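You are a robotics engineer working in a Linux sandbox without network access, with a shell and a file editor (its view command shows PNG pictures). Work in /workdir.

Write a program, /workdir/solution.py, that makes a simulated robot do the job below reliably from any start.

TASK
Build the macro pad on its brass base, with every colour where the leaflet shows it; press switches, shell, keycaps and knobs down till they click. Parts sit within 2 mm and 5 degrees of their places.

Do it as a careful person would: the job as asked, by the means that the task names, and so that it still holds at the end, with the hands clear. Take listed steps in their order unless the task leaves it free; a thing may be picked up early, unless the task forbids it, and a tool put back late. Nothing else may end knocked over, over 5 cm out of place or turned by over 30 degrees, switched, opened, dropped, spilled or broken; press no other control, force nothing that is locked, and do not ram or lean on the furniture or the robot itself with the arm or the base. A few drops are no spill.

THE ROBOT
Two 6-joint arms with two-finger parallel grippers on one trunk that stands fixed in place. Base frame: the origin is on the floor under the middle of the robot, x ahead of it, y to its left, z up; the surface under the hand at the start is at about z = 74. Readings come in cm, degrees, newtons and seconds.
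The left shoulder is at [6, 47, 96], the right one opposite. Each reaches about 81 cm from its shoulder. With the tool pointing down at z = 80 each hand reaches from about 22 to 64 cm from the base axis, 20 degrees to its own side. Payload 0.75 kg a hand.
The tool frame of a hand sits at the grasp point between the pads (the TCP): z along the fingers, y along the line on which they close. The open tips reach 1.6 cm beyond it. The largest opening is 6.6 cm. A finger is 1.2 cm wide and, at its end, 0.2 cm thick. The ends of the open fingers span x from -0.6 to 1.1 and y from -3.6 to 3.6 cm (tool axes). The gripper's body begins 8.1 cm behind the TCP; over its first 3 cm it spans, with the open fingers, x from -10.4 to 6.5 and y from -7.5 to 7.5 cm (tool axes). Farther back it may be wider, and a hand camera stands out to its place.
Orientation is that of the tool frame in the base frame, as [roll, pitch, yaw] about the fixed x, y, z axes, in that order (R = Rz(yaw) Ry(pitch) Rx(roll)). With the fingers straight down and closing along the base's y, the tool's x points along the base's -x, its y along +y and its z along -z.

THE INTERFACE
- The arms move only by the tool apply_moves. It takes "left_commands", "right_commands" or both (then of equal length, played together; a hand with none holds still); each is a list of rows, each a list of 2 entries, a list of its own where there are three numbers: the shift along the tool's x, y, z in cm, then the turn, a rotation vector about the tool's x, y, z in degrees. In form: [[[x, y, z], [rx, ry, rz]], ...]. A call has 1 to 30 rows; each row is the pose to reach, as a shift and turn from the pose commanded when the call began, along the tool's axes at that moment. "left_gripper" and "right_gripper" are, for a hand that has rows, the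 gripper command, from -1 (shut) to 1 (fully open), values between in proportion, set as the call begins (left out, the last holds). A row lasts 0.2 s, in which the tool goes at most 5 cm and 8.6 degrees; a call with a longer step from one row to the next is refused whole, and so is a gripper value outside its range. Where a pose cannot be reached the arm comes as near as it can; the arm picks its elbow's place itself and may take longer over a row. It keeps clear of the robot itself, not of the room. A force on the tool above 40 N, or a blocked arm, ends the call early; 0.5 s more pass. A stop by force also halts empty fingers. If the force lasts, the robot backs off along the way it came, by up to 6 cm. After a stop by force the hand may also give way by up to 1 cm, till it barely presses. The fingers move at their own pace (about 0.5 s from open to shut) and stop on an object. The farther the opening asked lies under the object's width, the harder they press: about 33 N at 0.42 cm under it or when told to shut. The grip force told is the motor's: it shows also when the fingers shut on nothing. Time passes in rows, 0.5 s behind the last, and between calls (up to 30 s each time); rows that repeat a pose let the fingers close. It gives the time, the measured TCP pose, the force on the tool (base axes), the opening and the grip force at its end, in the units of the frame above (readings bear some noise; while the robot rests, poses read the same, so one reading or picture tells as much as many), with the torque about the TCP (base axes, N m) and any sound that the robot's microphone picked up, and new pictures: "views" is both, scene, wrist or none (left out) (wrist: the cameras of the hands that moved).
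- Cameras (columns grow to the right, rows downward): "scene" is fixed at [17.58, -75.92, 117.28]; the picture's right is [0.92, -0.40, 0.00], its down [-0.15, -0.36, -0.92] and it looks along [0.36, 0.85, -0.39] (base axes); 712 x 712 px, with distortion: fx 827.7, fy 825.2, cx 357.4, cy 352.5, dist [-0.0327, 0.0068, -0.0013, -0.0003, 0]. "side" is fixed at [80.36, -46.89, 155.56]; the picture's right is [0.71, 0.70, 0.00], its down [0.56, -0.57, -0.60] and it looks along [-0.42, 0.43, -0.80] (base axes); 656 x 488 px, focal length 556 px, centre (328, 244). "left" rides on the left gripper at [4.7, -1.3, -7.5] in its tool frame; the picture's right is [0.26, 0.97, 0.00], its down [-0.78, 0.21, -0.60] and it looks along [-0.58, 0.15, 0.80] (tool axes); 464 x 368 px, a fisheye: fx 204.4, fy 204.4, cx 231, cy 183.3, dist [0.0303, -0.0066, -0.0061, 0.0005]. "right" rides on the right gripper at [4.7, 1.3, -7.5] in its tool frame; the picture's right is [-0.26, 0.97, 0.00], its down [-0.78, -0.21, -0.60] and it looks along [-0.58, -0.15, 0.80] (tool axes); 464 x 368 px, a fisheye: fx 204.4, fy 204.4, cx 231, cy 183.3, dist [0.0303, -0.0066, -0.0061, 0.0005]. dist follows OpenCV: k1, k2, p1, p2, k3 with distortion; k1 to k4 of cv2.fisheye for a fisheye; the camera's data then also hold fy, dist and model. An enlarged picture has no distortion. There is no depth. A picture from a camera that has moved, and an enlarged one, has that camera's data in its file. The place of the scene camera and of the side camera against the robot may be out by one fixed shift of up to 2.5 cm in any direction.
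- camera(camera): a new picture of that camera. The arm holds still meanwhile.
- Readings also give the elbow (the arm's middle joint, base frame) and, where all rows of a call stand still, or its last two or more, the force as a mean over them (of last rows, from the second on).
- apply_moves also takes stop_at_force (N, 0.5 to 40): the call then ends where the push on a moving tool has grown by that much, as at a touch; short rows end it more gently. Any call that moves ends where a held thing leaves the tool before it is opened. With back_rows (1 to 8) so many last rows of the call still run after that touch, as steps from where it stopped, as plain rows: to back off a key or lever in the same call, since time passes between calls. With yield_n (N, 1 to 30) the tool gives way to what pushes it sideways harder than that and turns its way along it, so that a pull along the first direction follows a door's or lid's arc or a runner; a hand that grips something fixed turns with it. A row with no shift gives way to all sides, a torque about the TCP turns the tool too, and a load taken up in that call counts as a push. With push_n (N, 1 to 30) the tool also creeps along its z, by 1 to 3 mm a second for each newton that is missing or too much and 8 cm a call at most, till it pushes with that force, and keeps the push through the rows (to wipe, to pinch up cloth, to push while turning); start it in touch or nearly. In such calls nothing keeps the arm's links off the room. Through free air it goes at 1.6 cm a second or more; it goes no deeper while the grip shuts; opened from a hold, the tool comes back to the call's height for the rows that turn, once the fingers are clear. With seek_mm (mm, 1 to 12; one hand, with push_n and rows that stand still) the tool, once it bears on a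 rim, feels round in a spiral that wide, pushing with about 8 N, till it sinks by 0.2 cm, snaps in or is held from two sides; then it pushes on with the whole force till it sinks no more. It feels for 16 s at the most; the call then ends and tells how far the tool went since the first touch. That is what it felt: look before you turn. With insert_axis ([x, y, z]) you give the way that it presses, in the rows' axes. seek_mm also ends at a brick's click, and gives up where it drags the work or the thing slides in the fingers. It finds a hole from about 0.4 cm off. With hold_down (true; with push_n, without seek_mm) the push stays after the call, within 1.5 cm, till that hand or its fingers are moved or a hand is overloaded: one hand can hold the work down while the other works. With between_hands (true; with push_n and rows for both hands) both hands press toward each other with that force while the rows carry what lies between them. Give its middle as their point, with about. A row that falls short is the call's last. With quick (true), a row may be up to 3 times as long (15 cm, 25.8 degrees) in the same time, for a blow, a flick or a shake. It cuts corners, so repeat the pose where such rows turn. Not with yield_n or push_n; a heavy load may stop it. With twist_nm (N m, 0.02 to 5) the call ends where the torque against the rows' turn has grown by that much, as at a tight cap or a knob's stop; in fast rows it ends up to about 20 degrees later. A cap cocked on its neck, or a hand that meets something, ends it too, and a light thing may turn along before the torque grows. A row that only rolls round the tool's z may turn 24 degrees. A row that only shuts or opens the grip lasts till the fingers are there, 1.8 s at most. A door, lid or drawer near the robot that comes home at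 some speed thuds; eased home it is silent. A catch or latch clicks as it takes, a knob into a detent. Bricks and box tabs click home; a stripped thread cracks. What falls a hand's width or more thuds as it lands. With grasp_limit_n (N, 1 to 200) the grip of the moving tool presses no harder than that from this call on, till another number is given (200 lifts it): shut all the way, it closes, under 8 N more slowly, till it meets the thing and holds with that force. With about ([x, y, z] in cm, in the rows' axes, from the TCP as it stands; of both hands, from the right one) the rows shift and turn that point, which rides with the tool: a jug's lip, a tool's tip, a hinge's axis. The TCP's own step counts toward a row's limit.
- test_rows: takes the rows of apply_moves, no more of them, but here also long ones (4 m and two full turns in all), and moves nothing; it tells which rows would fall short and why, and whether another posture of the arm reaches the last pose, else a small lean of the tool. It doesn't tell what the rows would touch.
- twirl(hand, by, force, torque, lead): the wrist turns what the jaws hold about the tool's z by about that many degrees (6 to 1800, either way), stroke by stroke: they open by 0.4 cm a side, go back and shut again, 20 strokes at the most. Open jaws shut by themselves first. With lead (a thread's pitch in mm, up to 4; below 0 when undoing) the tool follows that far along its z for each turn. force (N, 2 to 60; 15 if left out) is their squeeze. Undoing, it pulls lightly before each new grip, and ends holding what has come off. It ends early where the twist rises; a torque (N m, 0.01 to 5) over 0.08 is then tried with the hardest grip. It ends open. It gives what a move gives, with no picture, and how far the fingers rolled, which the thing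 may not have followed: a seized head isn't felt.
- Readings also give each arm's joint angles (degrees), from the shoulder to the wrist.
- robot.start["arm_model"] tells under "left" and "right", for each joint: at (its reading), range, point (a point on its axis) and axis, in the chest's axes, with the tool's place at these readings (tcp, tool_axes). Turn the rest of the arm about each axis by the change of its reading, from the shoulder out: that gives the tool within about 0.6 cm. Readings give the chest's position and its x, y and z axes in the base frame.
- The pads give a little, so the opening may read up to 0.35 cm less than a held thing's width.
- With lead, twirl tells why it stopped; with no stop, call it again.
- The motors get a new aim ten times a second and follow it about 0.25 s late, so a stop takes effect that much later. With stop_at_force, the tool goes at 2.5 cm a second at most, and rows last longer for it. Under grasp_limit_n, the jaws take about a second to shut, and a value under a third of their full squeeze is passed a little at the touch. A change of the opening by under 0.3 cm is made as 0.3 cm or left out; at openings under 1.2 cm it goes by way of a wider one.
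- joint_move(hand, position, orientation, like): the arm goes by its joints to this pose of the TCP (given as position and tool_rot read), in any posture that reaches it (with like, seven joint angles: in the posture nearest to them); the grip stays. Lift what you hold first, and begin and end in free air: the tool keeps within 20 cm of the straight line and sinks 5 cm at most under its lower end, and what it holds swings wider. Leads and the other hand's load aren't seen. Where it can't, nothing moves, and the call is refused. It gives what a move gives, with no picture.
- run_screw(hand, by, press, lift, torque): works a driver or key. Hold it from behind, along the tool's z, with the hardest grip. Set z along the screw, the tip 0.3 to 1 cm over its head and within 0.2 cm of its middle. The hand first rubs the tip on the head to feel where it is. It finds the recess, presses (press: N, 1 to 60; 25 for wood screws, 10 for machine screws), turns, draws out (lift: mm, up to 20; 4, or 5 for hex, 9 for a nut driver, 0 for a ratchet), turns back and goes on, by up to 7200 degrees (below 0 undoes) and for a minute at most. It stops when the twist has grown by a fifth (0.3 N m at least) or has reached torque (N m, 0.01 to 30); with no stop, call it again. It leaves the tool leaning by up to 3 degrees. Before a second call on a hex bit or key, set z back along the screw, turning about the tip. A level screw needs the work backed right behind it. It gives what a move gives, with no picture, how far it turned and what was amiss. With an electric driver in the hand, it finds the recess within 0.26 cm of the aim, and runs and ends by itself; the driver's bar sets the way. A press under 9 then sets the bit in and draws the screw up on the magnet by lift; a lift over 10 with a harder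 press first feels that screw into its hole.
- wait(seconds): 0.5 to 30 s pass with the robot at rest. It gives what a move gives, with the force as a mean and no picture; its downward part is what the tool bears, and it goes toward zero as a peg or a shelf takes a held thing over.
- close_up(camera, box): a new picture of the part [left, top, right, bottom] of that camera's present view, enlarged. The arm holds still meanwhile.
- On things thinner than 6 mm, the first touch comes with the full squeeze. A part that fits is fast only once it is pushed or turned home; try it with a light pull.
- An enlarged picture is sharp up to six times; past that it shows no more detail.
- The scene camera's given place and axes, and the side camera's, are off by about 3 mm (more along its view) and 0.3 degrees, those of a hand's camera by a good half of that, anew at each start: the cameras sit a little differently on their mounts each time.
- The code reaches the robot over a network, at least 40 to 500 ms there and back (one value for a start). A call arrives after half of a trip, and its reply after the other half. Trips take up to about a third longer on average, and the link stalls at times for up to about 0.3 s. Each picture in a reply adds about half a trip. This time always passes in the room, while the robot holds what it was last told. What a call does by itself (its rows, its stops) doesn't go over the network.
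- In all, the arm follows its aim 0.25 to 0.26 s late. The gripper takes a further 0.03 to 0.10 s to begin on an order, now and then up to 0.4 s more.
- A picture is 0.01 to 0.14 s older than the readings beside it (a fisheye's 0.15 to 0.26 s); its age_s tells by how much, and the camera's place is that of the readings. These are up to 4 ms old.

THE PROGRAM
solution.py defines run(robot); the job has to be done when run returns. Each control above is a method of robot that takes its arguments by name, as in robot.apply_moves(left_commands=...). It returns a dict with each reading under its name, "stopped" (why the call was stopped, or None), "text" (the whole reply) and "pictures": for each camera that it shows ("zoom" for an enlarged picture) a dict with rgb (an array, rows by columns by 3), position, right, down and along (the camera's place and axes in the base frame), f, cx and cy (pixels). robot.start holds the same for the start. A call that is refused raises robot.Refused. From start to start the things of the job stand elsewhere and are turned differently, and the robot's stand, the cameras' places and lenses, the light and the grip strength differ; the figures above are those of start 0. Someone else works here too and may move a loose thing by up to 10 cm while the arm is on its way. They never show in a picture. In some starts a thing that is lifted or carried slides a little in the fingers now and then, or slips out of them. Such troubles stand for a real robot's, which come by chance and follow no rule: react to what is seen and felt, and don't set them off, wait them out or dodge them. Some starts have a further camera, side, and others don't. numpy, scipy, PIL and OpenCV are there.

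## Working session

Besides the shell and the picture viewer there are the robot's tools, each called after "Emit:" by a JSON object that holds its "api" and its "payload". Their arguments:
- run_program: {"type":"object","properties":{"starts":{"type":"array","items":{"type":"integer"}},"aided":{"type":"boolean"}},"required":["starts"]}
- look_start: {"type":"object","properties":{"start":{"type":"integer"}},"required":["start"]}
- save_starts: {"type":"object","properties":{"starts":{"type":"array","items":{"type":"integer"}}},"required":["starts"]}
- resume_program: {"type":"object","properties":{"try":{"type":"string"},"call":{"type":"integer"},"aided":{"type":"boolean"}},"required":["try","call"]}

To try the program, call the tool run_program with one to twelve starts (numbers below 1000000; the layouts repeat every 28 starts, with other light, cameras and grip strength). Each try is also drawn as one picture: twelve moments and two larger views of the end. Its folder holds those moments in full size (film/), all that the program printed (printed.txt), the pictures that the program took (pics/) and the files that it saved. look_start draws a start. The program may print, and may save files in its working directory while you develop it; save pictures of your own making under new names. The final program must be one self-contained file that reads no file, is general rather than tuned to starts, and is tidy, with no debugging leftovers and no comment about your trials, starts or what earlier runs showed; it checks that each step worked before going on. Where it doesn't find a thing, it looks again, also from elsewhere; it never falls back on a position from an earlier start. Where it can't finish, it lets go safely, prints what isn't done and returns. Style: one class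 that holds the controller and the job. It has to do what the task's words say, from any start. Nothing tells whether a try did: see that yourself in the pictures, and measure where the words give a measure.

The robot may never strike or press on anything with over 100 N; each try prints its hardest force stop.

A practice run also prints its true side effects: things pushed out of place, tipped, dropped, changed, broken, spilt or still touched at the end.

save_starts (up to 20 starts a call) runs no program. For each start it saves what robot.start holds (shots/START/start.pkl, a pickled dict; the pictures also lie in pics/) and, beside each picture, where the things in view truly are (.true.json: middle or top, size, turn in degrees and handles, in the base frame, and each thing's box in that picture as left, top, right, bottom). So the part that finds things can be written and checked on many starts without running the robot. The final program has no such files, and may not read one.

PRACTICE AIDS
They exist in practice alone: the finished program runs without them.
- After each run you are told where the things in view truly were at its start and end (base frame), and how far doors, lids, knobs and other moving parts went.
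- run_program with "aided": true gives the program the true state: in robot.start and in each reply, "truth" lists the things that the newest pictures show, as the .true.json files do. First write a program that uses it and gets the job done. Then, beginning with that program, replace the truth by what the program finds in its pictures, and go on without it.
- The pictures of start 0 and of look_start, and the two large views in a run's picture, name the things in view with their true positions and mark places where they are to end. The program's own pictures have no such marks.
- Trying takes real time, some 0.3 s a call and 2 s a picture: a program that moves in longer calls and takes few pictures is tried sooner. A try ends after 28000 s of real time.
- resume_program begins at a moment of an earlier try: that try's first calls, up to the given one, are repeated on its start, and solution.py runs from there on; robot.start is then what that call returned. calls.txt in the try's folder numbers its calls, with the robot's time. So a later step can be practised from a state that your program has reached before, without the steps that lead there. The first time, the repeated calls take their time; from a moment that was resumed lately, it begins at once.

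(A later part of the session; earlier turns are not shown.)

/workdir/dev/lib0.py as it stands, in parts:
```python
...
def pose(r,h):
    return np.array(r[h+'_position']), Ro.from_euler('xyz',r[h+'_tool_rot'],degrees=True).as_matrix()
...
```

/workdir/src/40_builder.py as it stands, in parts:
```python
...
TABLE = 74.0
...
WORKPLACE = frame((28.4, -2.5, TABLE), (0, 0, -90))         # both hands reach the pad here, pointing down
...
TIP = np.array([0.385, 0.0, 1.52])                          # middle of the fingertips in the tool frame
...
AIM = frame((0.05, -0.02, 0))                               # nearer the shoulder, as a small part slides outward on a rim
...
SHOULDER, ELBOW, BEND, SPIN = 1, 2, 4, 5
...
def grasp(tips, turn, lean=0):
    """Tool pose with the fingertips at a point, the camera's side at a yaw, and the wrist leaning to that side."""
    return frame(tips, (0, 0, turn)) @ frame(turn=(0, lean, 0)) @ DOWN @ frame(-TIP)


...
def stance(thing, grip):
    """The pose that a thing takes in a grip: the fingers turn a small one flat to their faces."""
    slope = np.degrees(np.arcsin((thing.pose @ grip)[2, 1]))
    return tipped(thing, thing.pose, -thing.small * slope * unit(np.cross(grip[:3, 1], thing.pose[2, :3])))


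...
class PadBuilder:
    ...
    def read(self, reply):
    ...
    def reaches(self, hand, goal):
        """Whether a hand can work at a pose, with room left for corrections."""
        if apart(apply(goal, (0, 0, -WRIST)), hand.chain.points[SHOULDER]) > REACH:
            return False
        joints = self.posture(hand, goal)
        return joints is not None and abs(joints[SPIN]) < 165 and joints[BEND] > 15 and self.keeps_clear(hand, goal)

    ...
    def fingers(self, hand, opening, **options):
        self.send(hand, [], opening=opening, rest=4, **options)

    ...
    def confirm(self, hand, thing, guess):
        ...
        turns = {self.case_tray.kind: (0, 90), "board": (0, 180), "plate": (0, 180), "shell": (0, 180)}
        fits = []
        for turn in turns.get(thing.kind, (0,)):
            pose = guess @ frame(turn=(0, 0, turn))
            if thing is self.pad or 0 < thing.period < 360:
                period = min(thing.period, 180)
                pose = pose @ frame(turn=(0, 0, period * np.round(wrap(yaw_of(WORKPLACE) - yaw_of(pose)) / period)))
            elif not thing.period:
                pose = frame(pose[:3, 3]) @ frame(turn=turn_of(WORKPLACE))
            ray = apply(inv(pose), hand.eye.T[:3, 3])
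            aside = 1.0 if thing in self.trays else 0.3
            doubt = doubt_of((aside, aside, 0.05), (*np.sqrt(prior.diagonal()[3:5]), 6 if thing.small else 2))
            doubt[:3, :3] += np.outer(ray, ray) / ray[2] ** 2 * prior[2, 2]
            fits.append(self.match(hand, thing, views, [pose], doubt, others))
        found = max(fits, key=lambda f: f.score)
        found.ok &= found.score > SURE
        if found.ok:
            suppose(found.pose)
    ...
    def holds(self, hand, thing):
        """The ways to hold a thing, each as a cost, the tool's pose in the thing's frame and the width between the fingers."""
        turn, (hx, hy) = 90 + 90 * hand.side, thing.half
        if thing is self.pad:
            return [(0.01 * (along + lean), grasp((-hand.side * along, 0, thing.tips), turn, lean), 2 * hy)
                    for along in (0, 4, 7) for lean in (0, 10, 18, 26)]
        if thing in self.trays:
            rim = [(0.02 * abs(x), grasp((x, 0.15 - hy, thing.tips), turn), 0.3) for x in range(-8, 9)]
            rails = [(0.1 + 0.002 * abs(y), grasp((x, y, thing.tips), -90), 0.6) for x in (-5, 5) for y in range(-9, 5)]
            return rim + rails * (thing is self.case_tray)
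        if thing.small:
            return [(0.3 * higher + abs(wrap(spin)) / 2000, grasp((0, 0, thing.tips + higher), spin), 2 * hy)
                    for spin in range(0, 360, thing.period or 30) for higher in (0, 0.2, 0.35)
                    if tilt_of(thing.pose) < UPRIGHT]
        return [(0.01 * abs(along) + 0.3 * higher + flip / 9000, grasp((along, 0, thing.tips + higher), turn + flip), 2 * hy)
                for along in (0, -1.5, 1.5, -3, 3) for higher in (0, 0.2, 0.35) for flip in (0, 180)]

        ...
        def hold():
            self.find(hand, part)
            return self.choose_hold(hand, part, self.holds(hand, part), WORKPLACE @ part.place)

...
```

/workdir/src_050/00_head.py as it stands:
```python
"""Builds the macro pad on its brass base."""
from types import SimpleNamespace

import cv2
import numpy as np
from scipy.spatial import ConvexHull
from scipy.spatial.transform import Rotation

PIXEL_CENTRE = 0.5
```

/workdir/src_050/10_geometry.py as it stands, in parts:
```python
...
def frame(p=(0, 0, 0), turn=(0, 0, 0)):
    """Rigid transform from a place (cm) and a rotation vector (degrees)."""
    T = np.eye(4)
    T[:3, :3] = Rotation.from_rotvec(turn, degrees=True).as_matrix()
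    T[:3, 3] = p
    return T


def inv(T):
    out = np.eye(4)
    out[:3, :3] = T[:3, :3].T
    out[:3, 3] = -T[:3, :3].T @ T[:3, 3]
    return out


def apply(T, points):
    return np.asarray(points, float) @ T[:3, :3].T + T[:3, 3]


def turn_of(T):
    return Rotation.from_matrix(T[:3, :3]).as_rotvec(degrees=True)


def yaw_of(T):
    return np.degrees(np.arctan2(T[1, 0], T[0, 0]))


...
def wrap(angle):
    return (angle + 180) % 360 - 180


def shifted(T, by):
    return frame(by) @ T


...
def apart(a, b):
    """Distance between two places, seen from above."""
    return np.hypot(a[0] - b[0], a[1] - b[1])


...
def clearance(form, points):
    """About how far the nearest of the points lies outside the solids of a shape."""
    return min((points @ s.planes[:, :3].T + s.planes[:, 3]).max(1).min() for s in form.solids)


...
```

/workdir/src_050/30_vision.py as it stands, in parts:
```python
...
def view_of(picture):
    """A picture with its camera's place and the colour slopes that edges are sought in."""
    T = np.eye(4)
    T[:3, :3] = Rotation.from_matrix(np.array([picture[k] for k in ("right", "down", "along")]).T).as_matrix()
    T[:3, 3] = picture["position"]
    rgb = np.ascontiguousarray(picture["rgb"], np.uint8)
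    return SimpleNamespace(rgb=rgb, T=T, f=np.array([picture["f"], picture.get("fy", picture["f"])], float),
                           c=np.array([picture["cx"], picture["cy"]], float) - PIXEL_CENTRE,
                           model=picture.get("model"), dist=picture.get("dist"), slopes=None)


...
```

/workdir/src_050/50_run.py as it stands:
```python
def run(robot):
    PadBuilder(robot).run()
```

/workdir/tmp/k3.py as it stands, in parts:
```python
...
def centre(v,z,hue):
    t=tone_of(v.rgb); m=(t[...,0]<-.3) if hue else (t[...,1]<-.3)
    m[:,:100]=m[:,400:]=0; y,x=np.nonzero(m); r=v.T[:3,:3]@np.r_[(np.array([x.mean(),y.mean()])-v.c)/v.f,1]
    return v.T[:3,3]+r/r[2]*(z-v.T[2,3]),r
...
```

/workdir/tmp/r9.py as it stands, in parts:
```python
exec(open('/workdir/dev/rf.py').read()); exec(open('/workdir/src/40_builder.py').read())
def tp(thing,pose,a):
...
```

```bash
cd /workdir; grep -A48 "== assemble silver knob" runs/050_start252/log.txt | sed -e 's/^ *//' -e 's/  */ /g' -e 's/\[ /[/g' | cut -c1-140 | grep -v "^err"
```

```text
== assemble silver knob: call 1079 t 1954
[1079] > assemble silver knob
[1079] > lies_ready right silver knob
[1079] > ready_pad right
[1079] > seize right silver knob hold [0. 0. 0.55 0. 0. 0. ] cost -0.24
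[1082] v256 measure silver knob [45.99 -23.13 74.22 -0.7 0.56 -90.77] d [0.16 -0.03 0.05 -0.08 0.04 0. ] 0.64 e123 0.1s 
[1082] v257 measure silver knob [45.99 -23.13 74.22 -0.72 0.6 -90.77] d [-0. -0. 0. -0.02 0.04 -0. ] 0.64 e123 0.4s 
[1086] lower 4 (np.float64(1.54), 0.2) [0.01 0.05 1.59 0.26 -0.17 -0.16] [1.4 0.2 0.7] 3.1
[1087] v258 measure silver knob [45.96 -23.1 74.22 -0.66 0.55 -90.8 ] d [-0. 0.02 0.02 0.01 -0.01 -0. ] 0.61 e134 0.0s 
[1090] lower 3 (0, 0.08) [0.06 0.03 -0.05 -0.05 0.04 0.04] [0.5 0.4 0.7] 3.1
grip 1.82 [-0.5 -0.6 4.1]
[1093] v259 measure_grip silver knob [46.2 -22.96 76.77 -0.35 0.41 -90.91] d [0.09 -0.01 0.01 0.17 0.19 -0. ] 0.57 e128 0.1s 
[1093] > insert right silver knob
[1095] v260 measure_grip silver knob [30.63 -10.12 80.38 0.27 -0.15 -83.3 ] d [0. -0. -0.01 -0.3 -0.08 -0. ] 0.57 e127 0.1s 
[1097] v261 measure brass base [29.5 -3.56 73.95 0.04 0.15 -82.84] d [-0.04 0.01 -0.06 -0. 0.06 0.07] 0.71 e445 0.2s 
[1097] v262 measure brass base [29.5 -3.56 73.95 0.05 0.2 -82.84] d [-0. 0. -0. 0.01 0.05 0. ] 0.71 e444 1.5s 
[1100] lower 3 (1.9, 0.12) [0.03 -0.01 1.97 -0.51 0.21 0.06] [-0.1 0.5 1.1] 1.82
[1101] v263 measure_grip silver knob [30.37 -10.3 78.85 -0.39 0.29 -82.91] d [0. 0. 0. 0.07 -0.02 -0. ] 0.58 e131 0.1s 
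[1103] v264 measure brass base [29.51 -3.55 74.01 0.1 -0. -82.79] d [-0.03 0.02 -0. 0.05 -0.1 0.18] 0.69 e536 0.3s 
[1110] lower 7 (1.1, 0.04) [-0.05 0.04 1.11 -0.69 0.32 0.14] [-0.9 0.2 0. ] 1.78
[1121] lower 11 (0.0, 0.2, 0.5, 0.16) [0.05 0.06 0.11 -0.81 0.51 -0.06] [-0.5 -2.1 6.3] 1.78
[1122] bear 8 dz -0.02 [-0.2 0.7 14.6] 1.78
SOUND 1123 heard: snap
[1123] bear 14 dz -0.10 [-0.9 -1. 17.3] 1.78
[1123] > let_go right
[1128] v265 measure brass base [29.57 -3.57 73.99 0.27 0.06 -83.13] d [0.04 -0. -0.02 0.22 -0.04 -0.15] 0.65 e643 0.4s 
[1129] v266 measure silver knob [30.36 -10.25 76.87 -0.41 0.84 -82.55] d [-0.02 0.03 0. 0.19 -0.06 -0. ] 0.58 e105 0.1s 
[1129] v267 measure silver knob [30.36 -10.25 76.87 -0.45 0.98 -82.55] d [-0. -0. 0. -0.04 0.14 -0. ] 0.58 e106 0.4s 
SITS True [-0.05 -0.01 0.02 19. ] 0
== put_back black case tray: call 1129 t 2042
[1129] > put_back black case tray
[1129] > look_out left [49.87 27.46 74. ]
[1135] v268 confirm black case tray [50.65 28.21 73.58 1.67 -0.44 -88.62] d [0.07 0.05 -0.42 1.67 -0.46 1.16] 0.74 e607 0.1s 
[1135] v269 confirm black case tray [50.48 27.1 74.07 0.89 -0.45 -178.65] d [-0.09 -1.06 0.07 0.88 -0.46 1.14] 0.24 e-9 0.3s NO
[1135] > haul black case tray
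[1135] > drag left black case tray
[1135] > seize left black case tray hold [0. -12.6 0.75 0. 0. 180. ] cost -0.75
[1138] v270 measure black case tray [50.59 27.43 74.03 -0.15 -0.21 -90.33] d [-0.04 -0.56 0.03 -0.15 -0.21 -1.7 ] 0.74 e331 0.1s 
[1138] v271 measure black case tray [50.59 27.43 74.03 -0.16 -0.21 -90.33] d [0. -0. 0. -0.01 0. -0. ] 0.74 e332 0.2s 
[1142] lower 3 (np.float64(1.25), 0.2) [0.05 0.01 1.26 0.15 -0.11 0.16] [-0.9 -0.6 1.4] 2.51
[1146] lower 4 (0, 0.08) [0.03 0.01 -0.02 0.04 -0.01 0.16] [0.1 0.2 1.6] 2.51
```

```bash
cd /workdir; python3 - <<'E'
p='src/40_builder.py'; s=open(p).read()
def rep(a,b):
    global s
    assert s.count(a)==1,(a,s.count(a)); s=s.replace(a,b)
rep("abs(wrap(spin)) / 2000","abs(wrap(spin)) / 600")
rep("""                pose = frame(pose[:3, 3]) @ frame(turn=turn_of(WORKPLACE))
""","""                pose = frame(pose[:3, 3], (0, 0, yaw_of(self.key_tray.pose if self.key_tray.known else WORKPLACE)))
""")
open(p,'w').write(s)
E
awk 'length>120 {print FILENAME": "FNR": "length": "$0}' src/*.py; python3 -m pyflakes --version 2>&1 | head -1; python3 -m pycodestyle --version 2>&1 | head -1
```

```text
src/10_geometry.py: 142: 122:         SimpleNamespace(planes=s.planes - (0, 0, 0, by), middle=s.middle, radius=s.radius + 2 * by) for s in form.solids])
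src/40_builder.py: 16: 122: AIM = frame((0.05, -0.02, 0))                               # nearer the shoulder, as a small part slides outward on a rim
src/40_builder.py: 277: 128:         """Moves the tips one small step, never upward. The sticky elbow stays if it can, and a fading shake frees the wrist."""
src/40_builder.py: 303: 121:         """Lets the tool down till it stands at a height over a pose, or bears on something. Gives the height reached."""
src/40_builder.py: 391: 122:         """The best fit of a thing to views from some first guesses; `ok` tells whether its shape and colour are there."""
src/40_builder.py: 489: 122:             swung = [tool @ frame(TIP) @ frame(turn=(0, by, 0)) @ frame(-TIP) @ hand.grip for by in (0, -12, 12, -24, 24)]
src/40_builder.py: 590: 123:         return min([points[:, 2].min() - TABLE] + [clearance(each.form, apply(inv(each.pose), points)) for each in around])
src/40_builder.py: 607: 131:                 guess = frame((*(middle - ray / ray[2] * (middle[2] - pose[2, 3] - rival.top / 2))[:2], pose[2, 3]), turn_of(pose))
src/40_builder.py: 648: 127:         """The ways to hold a thing, each as a cost, the tool's pose in the thing's frame and the width between the fingers."""
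src/40_builder.py: 661: 125:         return [(0.01 * abs(along) + 0.3 * higher + flip / 9000, grasp((along, 0, thing.tips + higher), turn + flip), 2 * hy)
src/40_builder.py: 686: 121:                     for up in (0, 0.8, 1.6, 2.4) for y in np.linspace(width / 2 + 0.1, opening / 2 + 0.2 + 0.45 * up, 4)]
src/40_builder.py: 692: 130:             if self.reaches(hand, stance(thing, hold.grip) @ hold.grip) and (thing.small or self.reaches(hand, goal @ hold.grip)):
src/40_builder.py: 738: 123:         """Slides the pad or a tray over the table through level poses, with all that lies on it, and looks at it there."""
src/40_builder.py: 763: 125:         hand = min(self.hands, key=lambda hand: (hand.held is not None, apart(far, hand.chain.points[SHOULDER]) - hand.side))
src/40_builder.py: 802: 129:                         return shifted(goals[0], (0, 0, TABLE - apply(goals[0] @ hand.grip, part.form.edges[:, :3])[:, 2].min()))
src/40_builder.py: 855: 122:             return shifted(self.pad.pose @ (AIM if part.small else frame()) @ part.place @ inv(hand.grip), (0, 0, height))
python3.13: No module named pyflakes
python3.13: No module named pycodestyle
```

```bash
cd /workdir; python3 - <<'E'
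def edit(p,pairs):
    s=open(p).read()
    for a,b in pairs:
        assert s.count(a)==1,(a,s.count(a)); s=s.replace(a,b)
    open(p,'w').write(s)
edit('src/00_head.py',[('"""Builds the macro pad on its brass base."""\n','''"""Builds the macro pad on its brass base.

Every thing is found by fitting the edges of its shape to pictures from the hand cameras. A part is put in by
measuring both it and the pad in the same camera, so that the errors of the arm's readings drop out.
Lengths are in centimetres, angles in degrees and forces in newtons.
"""
'''),("PIXEL_CENTRE = 0.5\n\n","\n")])
edit('src/10_geometry.py',[
("""        SimpleNamespace(planes=s.planes - (0, 0, 0, by), middle=s.middle, radius=s.radius + 2 * by) for s in form.solids])""",
"""        SimpleNamespace(planes=s.planes - (0, 0, 0, by), middle=s.middle, radius=s.radius + 2 * by)
        for s in form.solids])""")])
edit('src/30_vision.py',[("float) - PIXEL_CENTRE,","float) - 0.5,")])
edit('src/40_builder.py',[
("# nearer the shoulder, as a small part slides outward on a rim","# a small part slides away from the shoulder on a rim"),
('''"""Moves the tips one small step, never upward. The sticky elbow stays if it can, and a fading shake frees the wrist."""''',
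'''"""Moves the tips one small step, never upward.

        The sticky elbow stays if it can, and a fading shake frees the wrist. Each step also tells how far
        the command must lead the shoulder to overcome its friction.
        """'''),
('''"""Lets the tool down till it stands at a height over a pose, or bears on something. Gives the height reached."""''',
'''"""Lets the tool down to a height over a pose, or till it bears on something. Gives the height reached."""'''),
('''"""The best fit of a thing to views from some first guesses; `ok` tells whether its shape and colour are there."""''',
'''"""The best fit of a thing to views from some guesses; `ok` tells whether its shape and colour are there."""'''),
("""            swung = [tool @ frame(TIP) @ frame(turn=(0, by, 0)) @ frame(-TIP) @ hand.grip for by in (0, -12, 12, -24, 24)]
""","""            swung = [tool @ frame(TIP, (0, by, 0)) @ frame(-TIP) @ hand.grip for by in (0, -12, 12, -24, 24)]
"""),
("""        return min([points[:, 2].min() - TABLE] + [clearance(each.form, apply(inv(each.pose), points)) for each in around])
""","""        gaps = [clearance(each.form, apply(inv(each.pose), points)) for each in around]
        return min([points[:, 2].min() - TABLE] + gaps)
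"""),
("""                guess = frame((*(middle - ray / ray[2] * (middle[2] - pose[2, 3] - rival.top / 2))[:2], pose[2, 3]), turn_of(pose))
""","""                centre = middle - ray / ray[2] * (middle[2] - pose[2, 3] - rival.top / 2)
                guess = frame((*centre[:2], pose[2, 3]), turn_of(pose))
"""),
('''"""The ways to hold a thing, each as a cost, the tool's pose in the thing's frame and the width between the fingers."""''',
'''"""The ways to hold a thing, each as a cost, the tool's pose in the thing's frame and the width gripped."""'''),
("""        return [(0.01 * abs(along) + 0.3 * higher + flip / 9000, grasp((along, 0, thing.tips + higher), turn + flip), 2 * hy)
""","""        return [(0.01 * abs(along) + 0.3 * higher + flip / 9000,
                 grasp((along, 0, thing.tips + higher), turn + flip), 2 * hy)
"""),
("""                    for up in (0, 0.8, 1.6, 2.4) for y in np.linspace(width / 2 + 0.1, opening / 2 + 0.2 + 0.45 * up, 4)]
""","""                    for up in (0, 0.8, 1.6, 2.4)
                    for y in np.linspace(width / 2 + 0.1, opening / 2 + 0.2 + 0.45 * up, 4)]
"""),
("""            if self.reaches(hand, stance(thing, hold.grip) @ hold.grip) and (thing.small or self.reaches(hand, goal @ hold.grip)):
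""","""            poses = [stance(thing, hold.grip)] + ([] if thing.small else [goal])
            if all(self.reaches(hand, pose @ hold.grip) for pose in poses):
"""),
('''"""Slides the pad or a tray over the table through level poses, with all that lies on it, and looks at it there."""''',
'''"""Slides the pad or a tray through level poses, with all that lies on it, and looks at it there."""'''),
("""        hand = min(self.hands, key=lambda hand: (hand.held is not None, apart(far, hand.chain.points[SHOULDER]) - hand.side))
""","""        hand = min(self.hands, key=lambda each: (each.held is not None,
                                                 apart(far, each.chain.points[SHOULDER]) - each.side))
"""),
("""                        return shifted(goals[0], (0, 0, TABLE - apply(goals[0] @ hand.grip, part.form.edges[:, :3])[:, 2].min()))
""","""                        foot = apply(goals[0] @ hand.grip, part.form.edges[:, :3])[:, 2].min()
                        return shifted(goals[0], (0, 0, TABLE - foot))
"""),
("""            return shifted(self.pad.pose @ (AIM if part.small else frame()) @ part.place @ inv(hand.grip), (0, 0, height))

        self.park""","""            return shifted(self.pad.pose @ aim @ inv(hand.grip), (0, 0, height))

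        aim = AIM @ part.place if part.small else part.place
        self.park"""),
])
E
cat src/00_head.py; awk 'length>120 {print FILENAME": "FNR": "length}' src/*.py; ./build.sh src/50_run.py; python3 - <<'E'
import ast,re
src=open('/workdir/solution.py').read(); t=ast.parse(src)
names=[n.name for n in ast.walk(t) if isinstance(n,(ast.FunctionDef,))]+[x.id for n in t.body if isinstance(n,ast.Assign) for tg in n.targets for x in ast.walk(tg) if isinstance(x,ast.Name)]
print('unused:',[n for n in set(names) if len(re.findall(r'\b'+n+r'\b',src))<2])
for f in ast.walk(t):
    if isinstance(f,ast.FunctionDef):
        used={x.id for x in ast.walk(f) if isinstance(x,ast.Name) and isinstance(x.ctx,ast.Load)}
        st={x.id for x in ast.walk(f) if isinstance(x,ast.Name) and isinstance(x.ctx,ast.Store)}|{a.arg for a in f.args.args}
        u=st-used-{'_','self'}
        if u: print(f.name,u)
print(re.findall(r'\n\n\n\n',src).__len__())
E
grep -n "#" solution.py | cut -c1-130 | head -60
```

```text
"""Builds the macro pad on its brass base.

Every thing is found by fitting the edges of its shape to pictures from the hand cameras. A part is put in by
measuring both it and the pad in the same camera, so that the errors of the arm's readings drop out.
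Lengths are in centimetres, angles in degrees and forces in newtons.
"""
from types import SimpleNamespace

import cv2
import numpy as np
from scipy.spatial import ConvexHull
from scipy.spatial.transform import Rotation


unused: ['__init__']
holds {'hx'}
1
15:# ---------------------------------------------------------------- frames
69:# ---------------------------------------------------------------- shapes
70:# A shape is a set of convex solids, which hide what lies behind them, and of
71:# points along its edges. An edge point is a row of: place, direction, the
72:# normals of the two faces that meet there, 1 for a crease or 0 for an edge
73:# that shows in outline only, and the length of edge that the point stands for.
200:# ---------------------------------------------------------------- the hand and the parts
218:# A part's own frame has z up from its underside. On the pad, x runs from the keys to the knobs.
304:# Each colour as the logarithms of red and blue over green, and of its brightness over the table's.
310:# half: half its length and width; corner: their radius; face: height of the outline that shows from above;
311:# rest: how high above the table it usually lies; period: the turn after which it looks the same;
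312:# good: the least score that a fit of its shape must have; tips: height of the fingertips that hold it;
313:# squeeze: their force; seat: its height on the base; entry: how far above that it starts to mate;
314:# free: how near to its seat it must slide unforced; button: where a fingertip presses it till it clicks.
346:# ---------------------------------------------------------------- pictures
636:# ---------------------------------------------------------------- arms
712:# ---------------------------------------------------------------- the job
716:WORKPLACE = frame((28.4, -2.5, TABLE), (0, 0, -90))         # both hands reach the pad here, pointing down
717:LOOKOUTS = [(x, y) for x in (30, 43, 55) for y in (-6, 10, 25, 40)]     # of the left hand; the right one mirrors them
718:TIP = np.array([0.385, 0.0, 1.52])                          # middle of the fingertips in the tool frame
720:WRIST = 20.0                                                # how far the wrist lies behind the tool
721:REACH = 57.3                                                # farthest that a wrist works from its shoulder
723:LEANS = (-30, -15, 0, 20, 45)                               # as far as the gripper's body stays off the table
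724:UPRIGHT = 45                                                # a part that is tilted by more has tumbled
725:SURE = 0.47                                                 # the least score of a fit that finds a thing anew
727:AIM = frame((0.05, -0.02, 0))                               # a small part slides away from the shoulder on a rim
728:BODY = [(x, y, -6.9) for x in np.linspace(-10.4, 6.5, 7) for y in np.linspace(-7.5, 7.5, 6)]    # of the gripper
730:# A joint comes to rest this far (degrees) behind its command: the middle and half the width of its friction band.
733:SAG = np.array([0, 0.028, 0, 0, 0, 0])                      # more for each centimetre that the arm stretches out
736:STIFFNESS = np.array([4.3, 4.3, 4.3, 2.1, 2.1, 2.1])        # N m per degree
738:PRECISION = np.array([0.015, 0.015, 0.2, 0.7, 0.7, 0.3])    # how nearly a fine step should meet its pose
797:    # ------------------------------------------------------------ readings and frames
870:    # ------------------------------------------------------------ moving
1060:    # ------------------------------------------------------------ measuring
1219:    # ------------------------------------------------------------ finding
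1362:    # ------------------------------------------------------------ gripping
1477:    # ------------------------------------------------------------ bringing things within reach
1549:    # ------------------------------------------------------------ building
1689:    # ------------------------------------------------------------ the whole job
```

```bash
cd /workdir; python3 - <<'E'
def edit(p,pairs):
    s=open(p).read()
    for a,b in pairs:
        assert s.count(a)==1,(a,s.count(a)); s=s.replace(a,b)
    open(p,'w').write(s)
edit('src/40_builder.py',[("turn, (hx, hy) = 90 + 90 * hand.side, thing.half","turn, hy = 90 + 90 * hand.side, thing.half[1]")])
edit('src/20_parts.py',[("\n\n\n\n# A part's own","\n\n\n# A part's own")])
E
./build.sh dev/hook.py tmp/full.py
```

```text
(no output)
```

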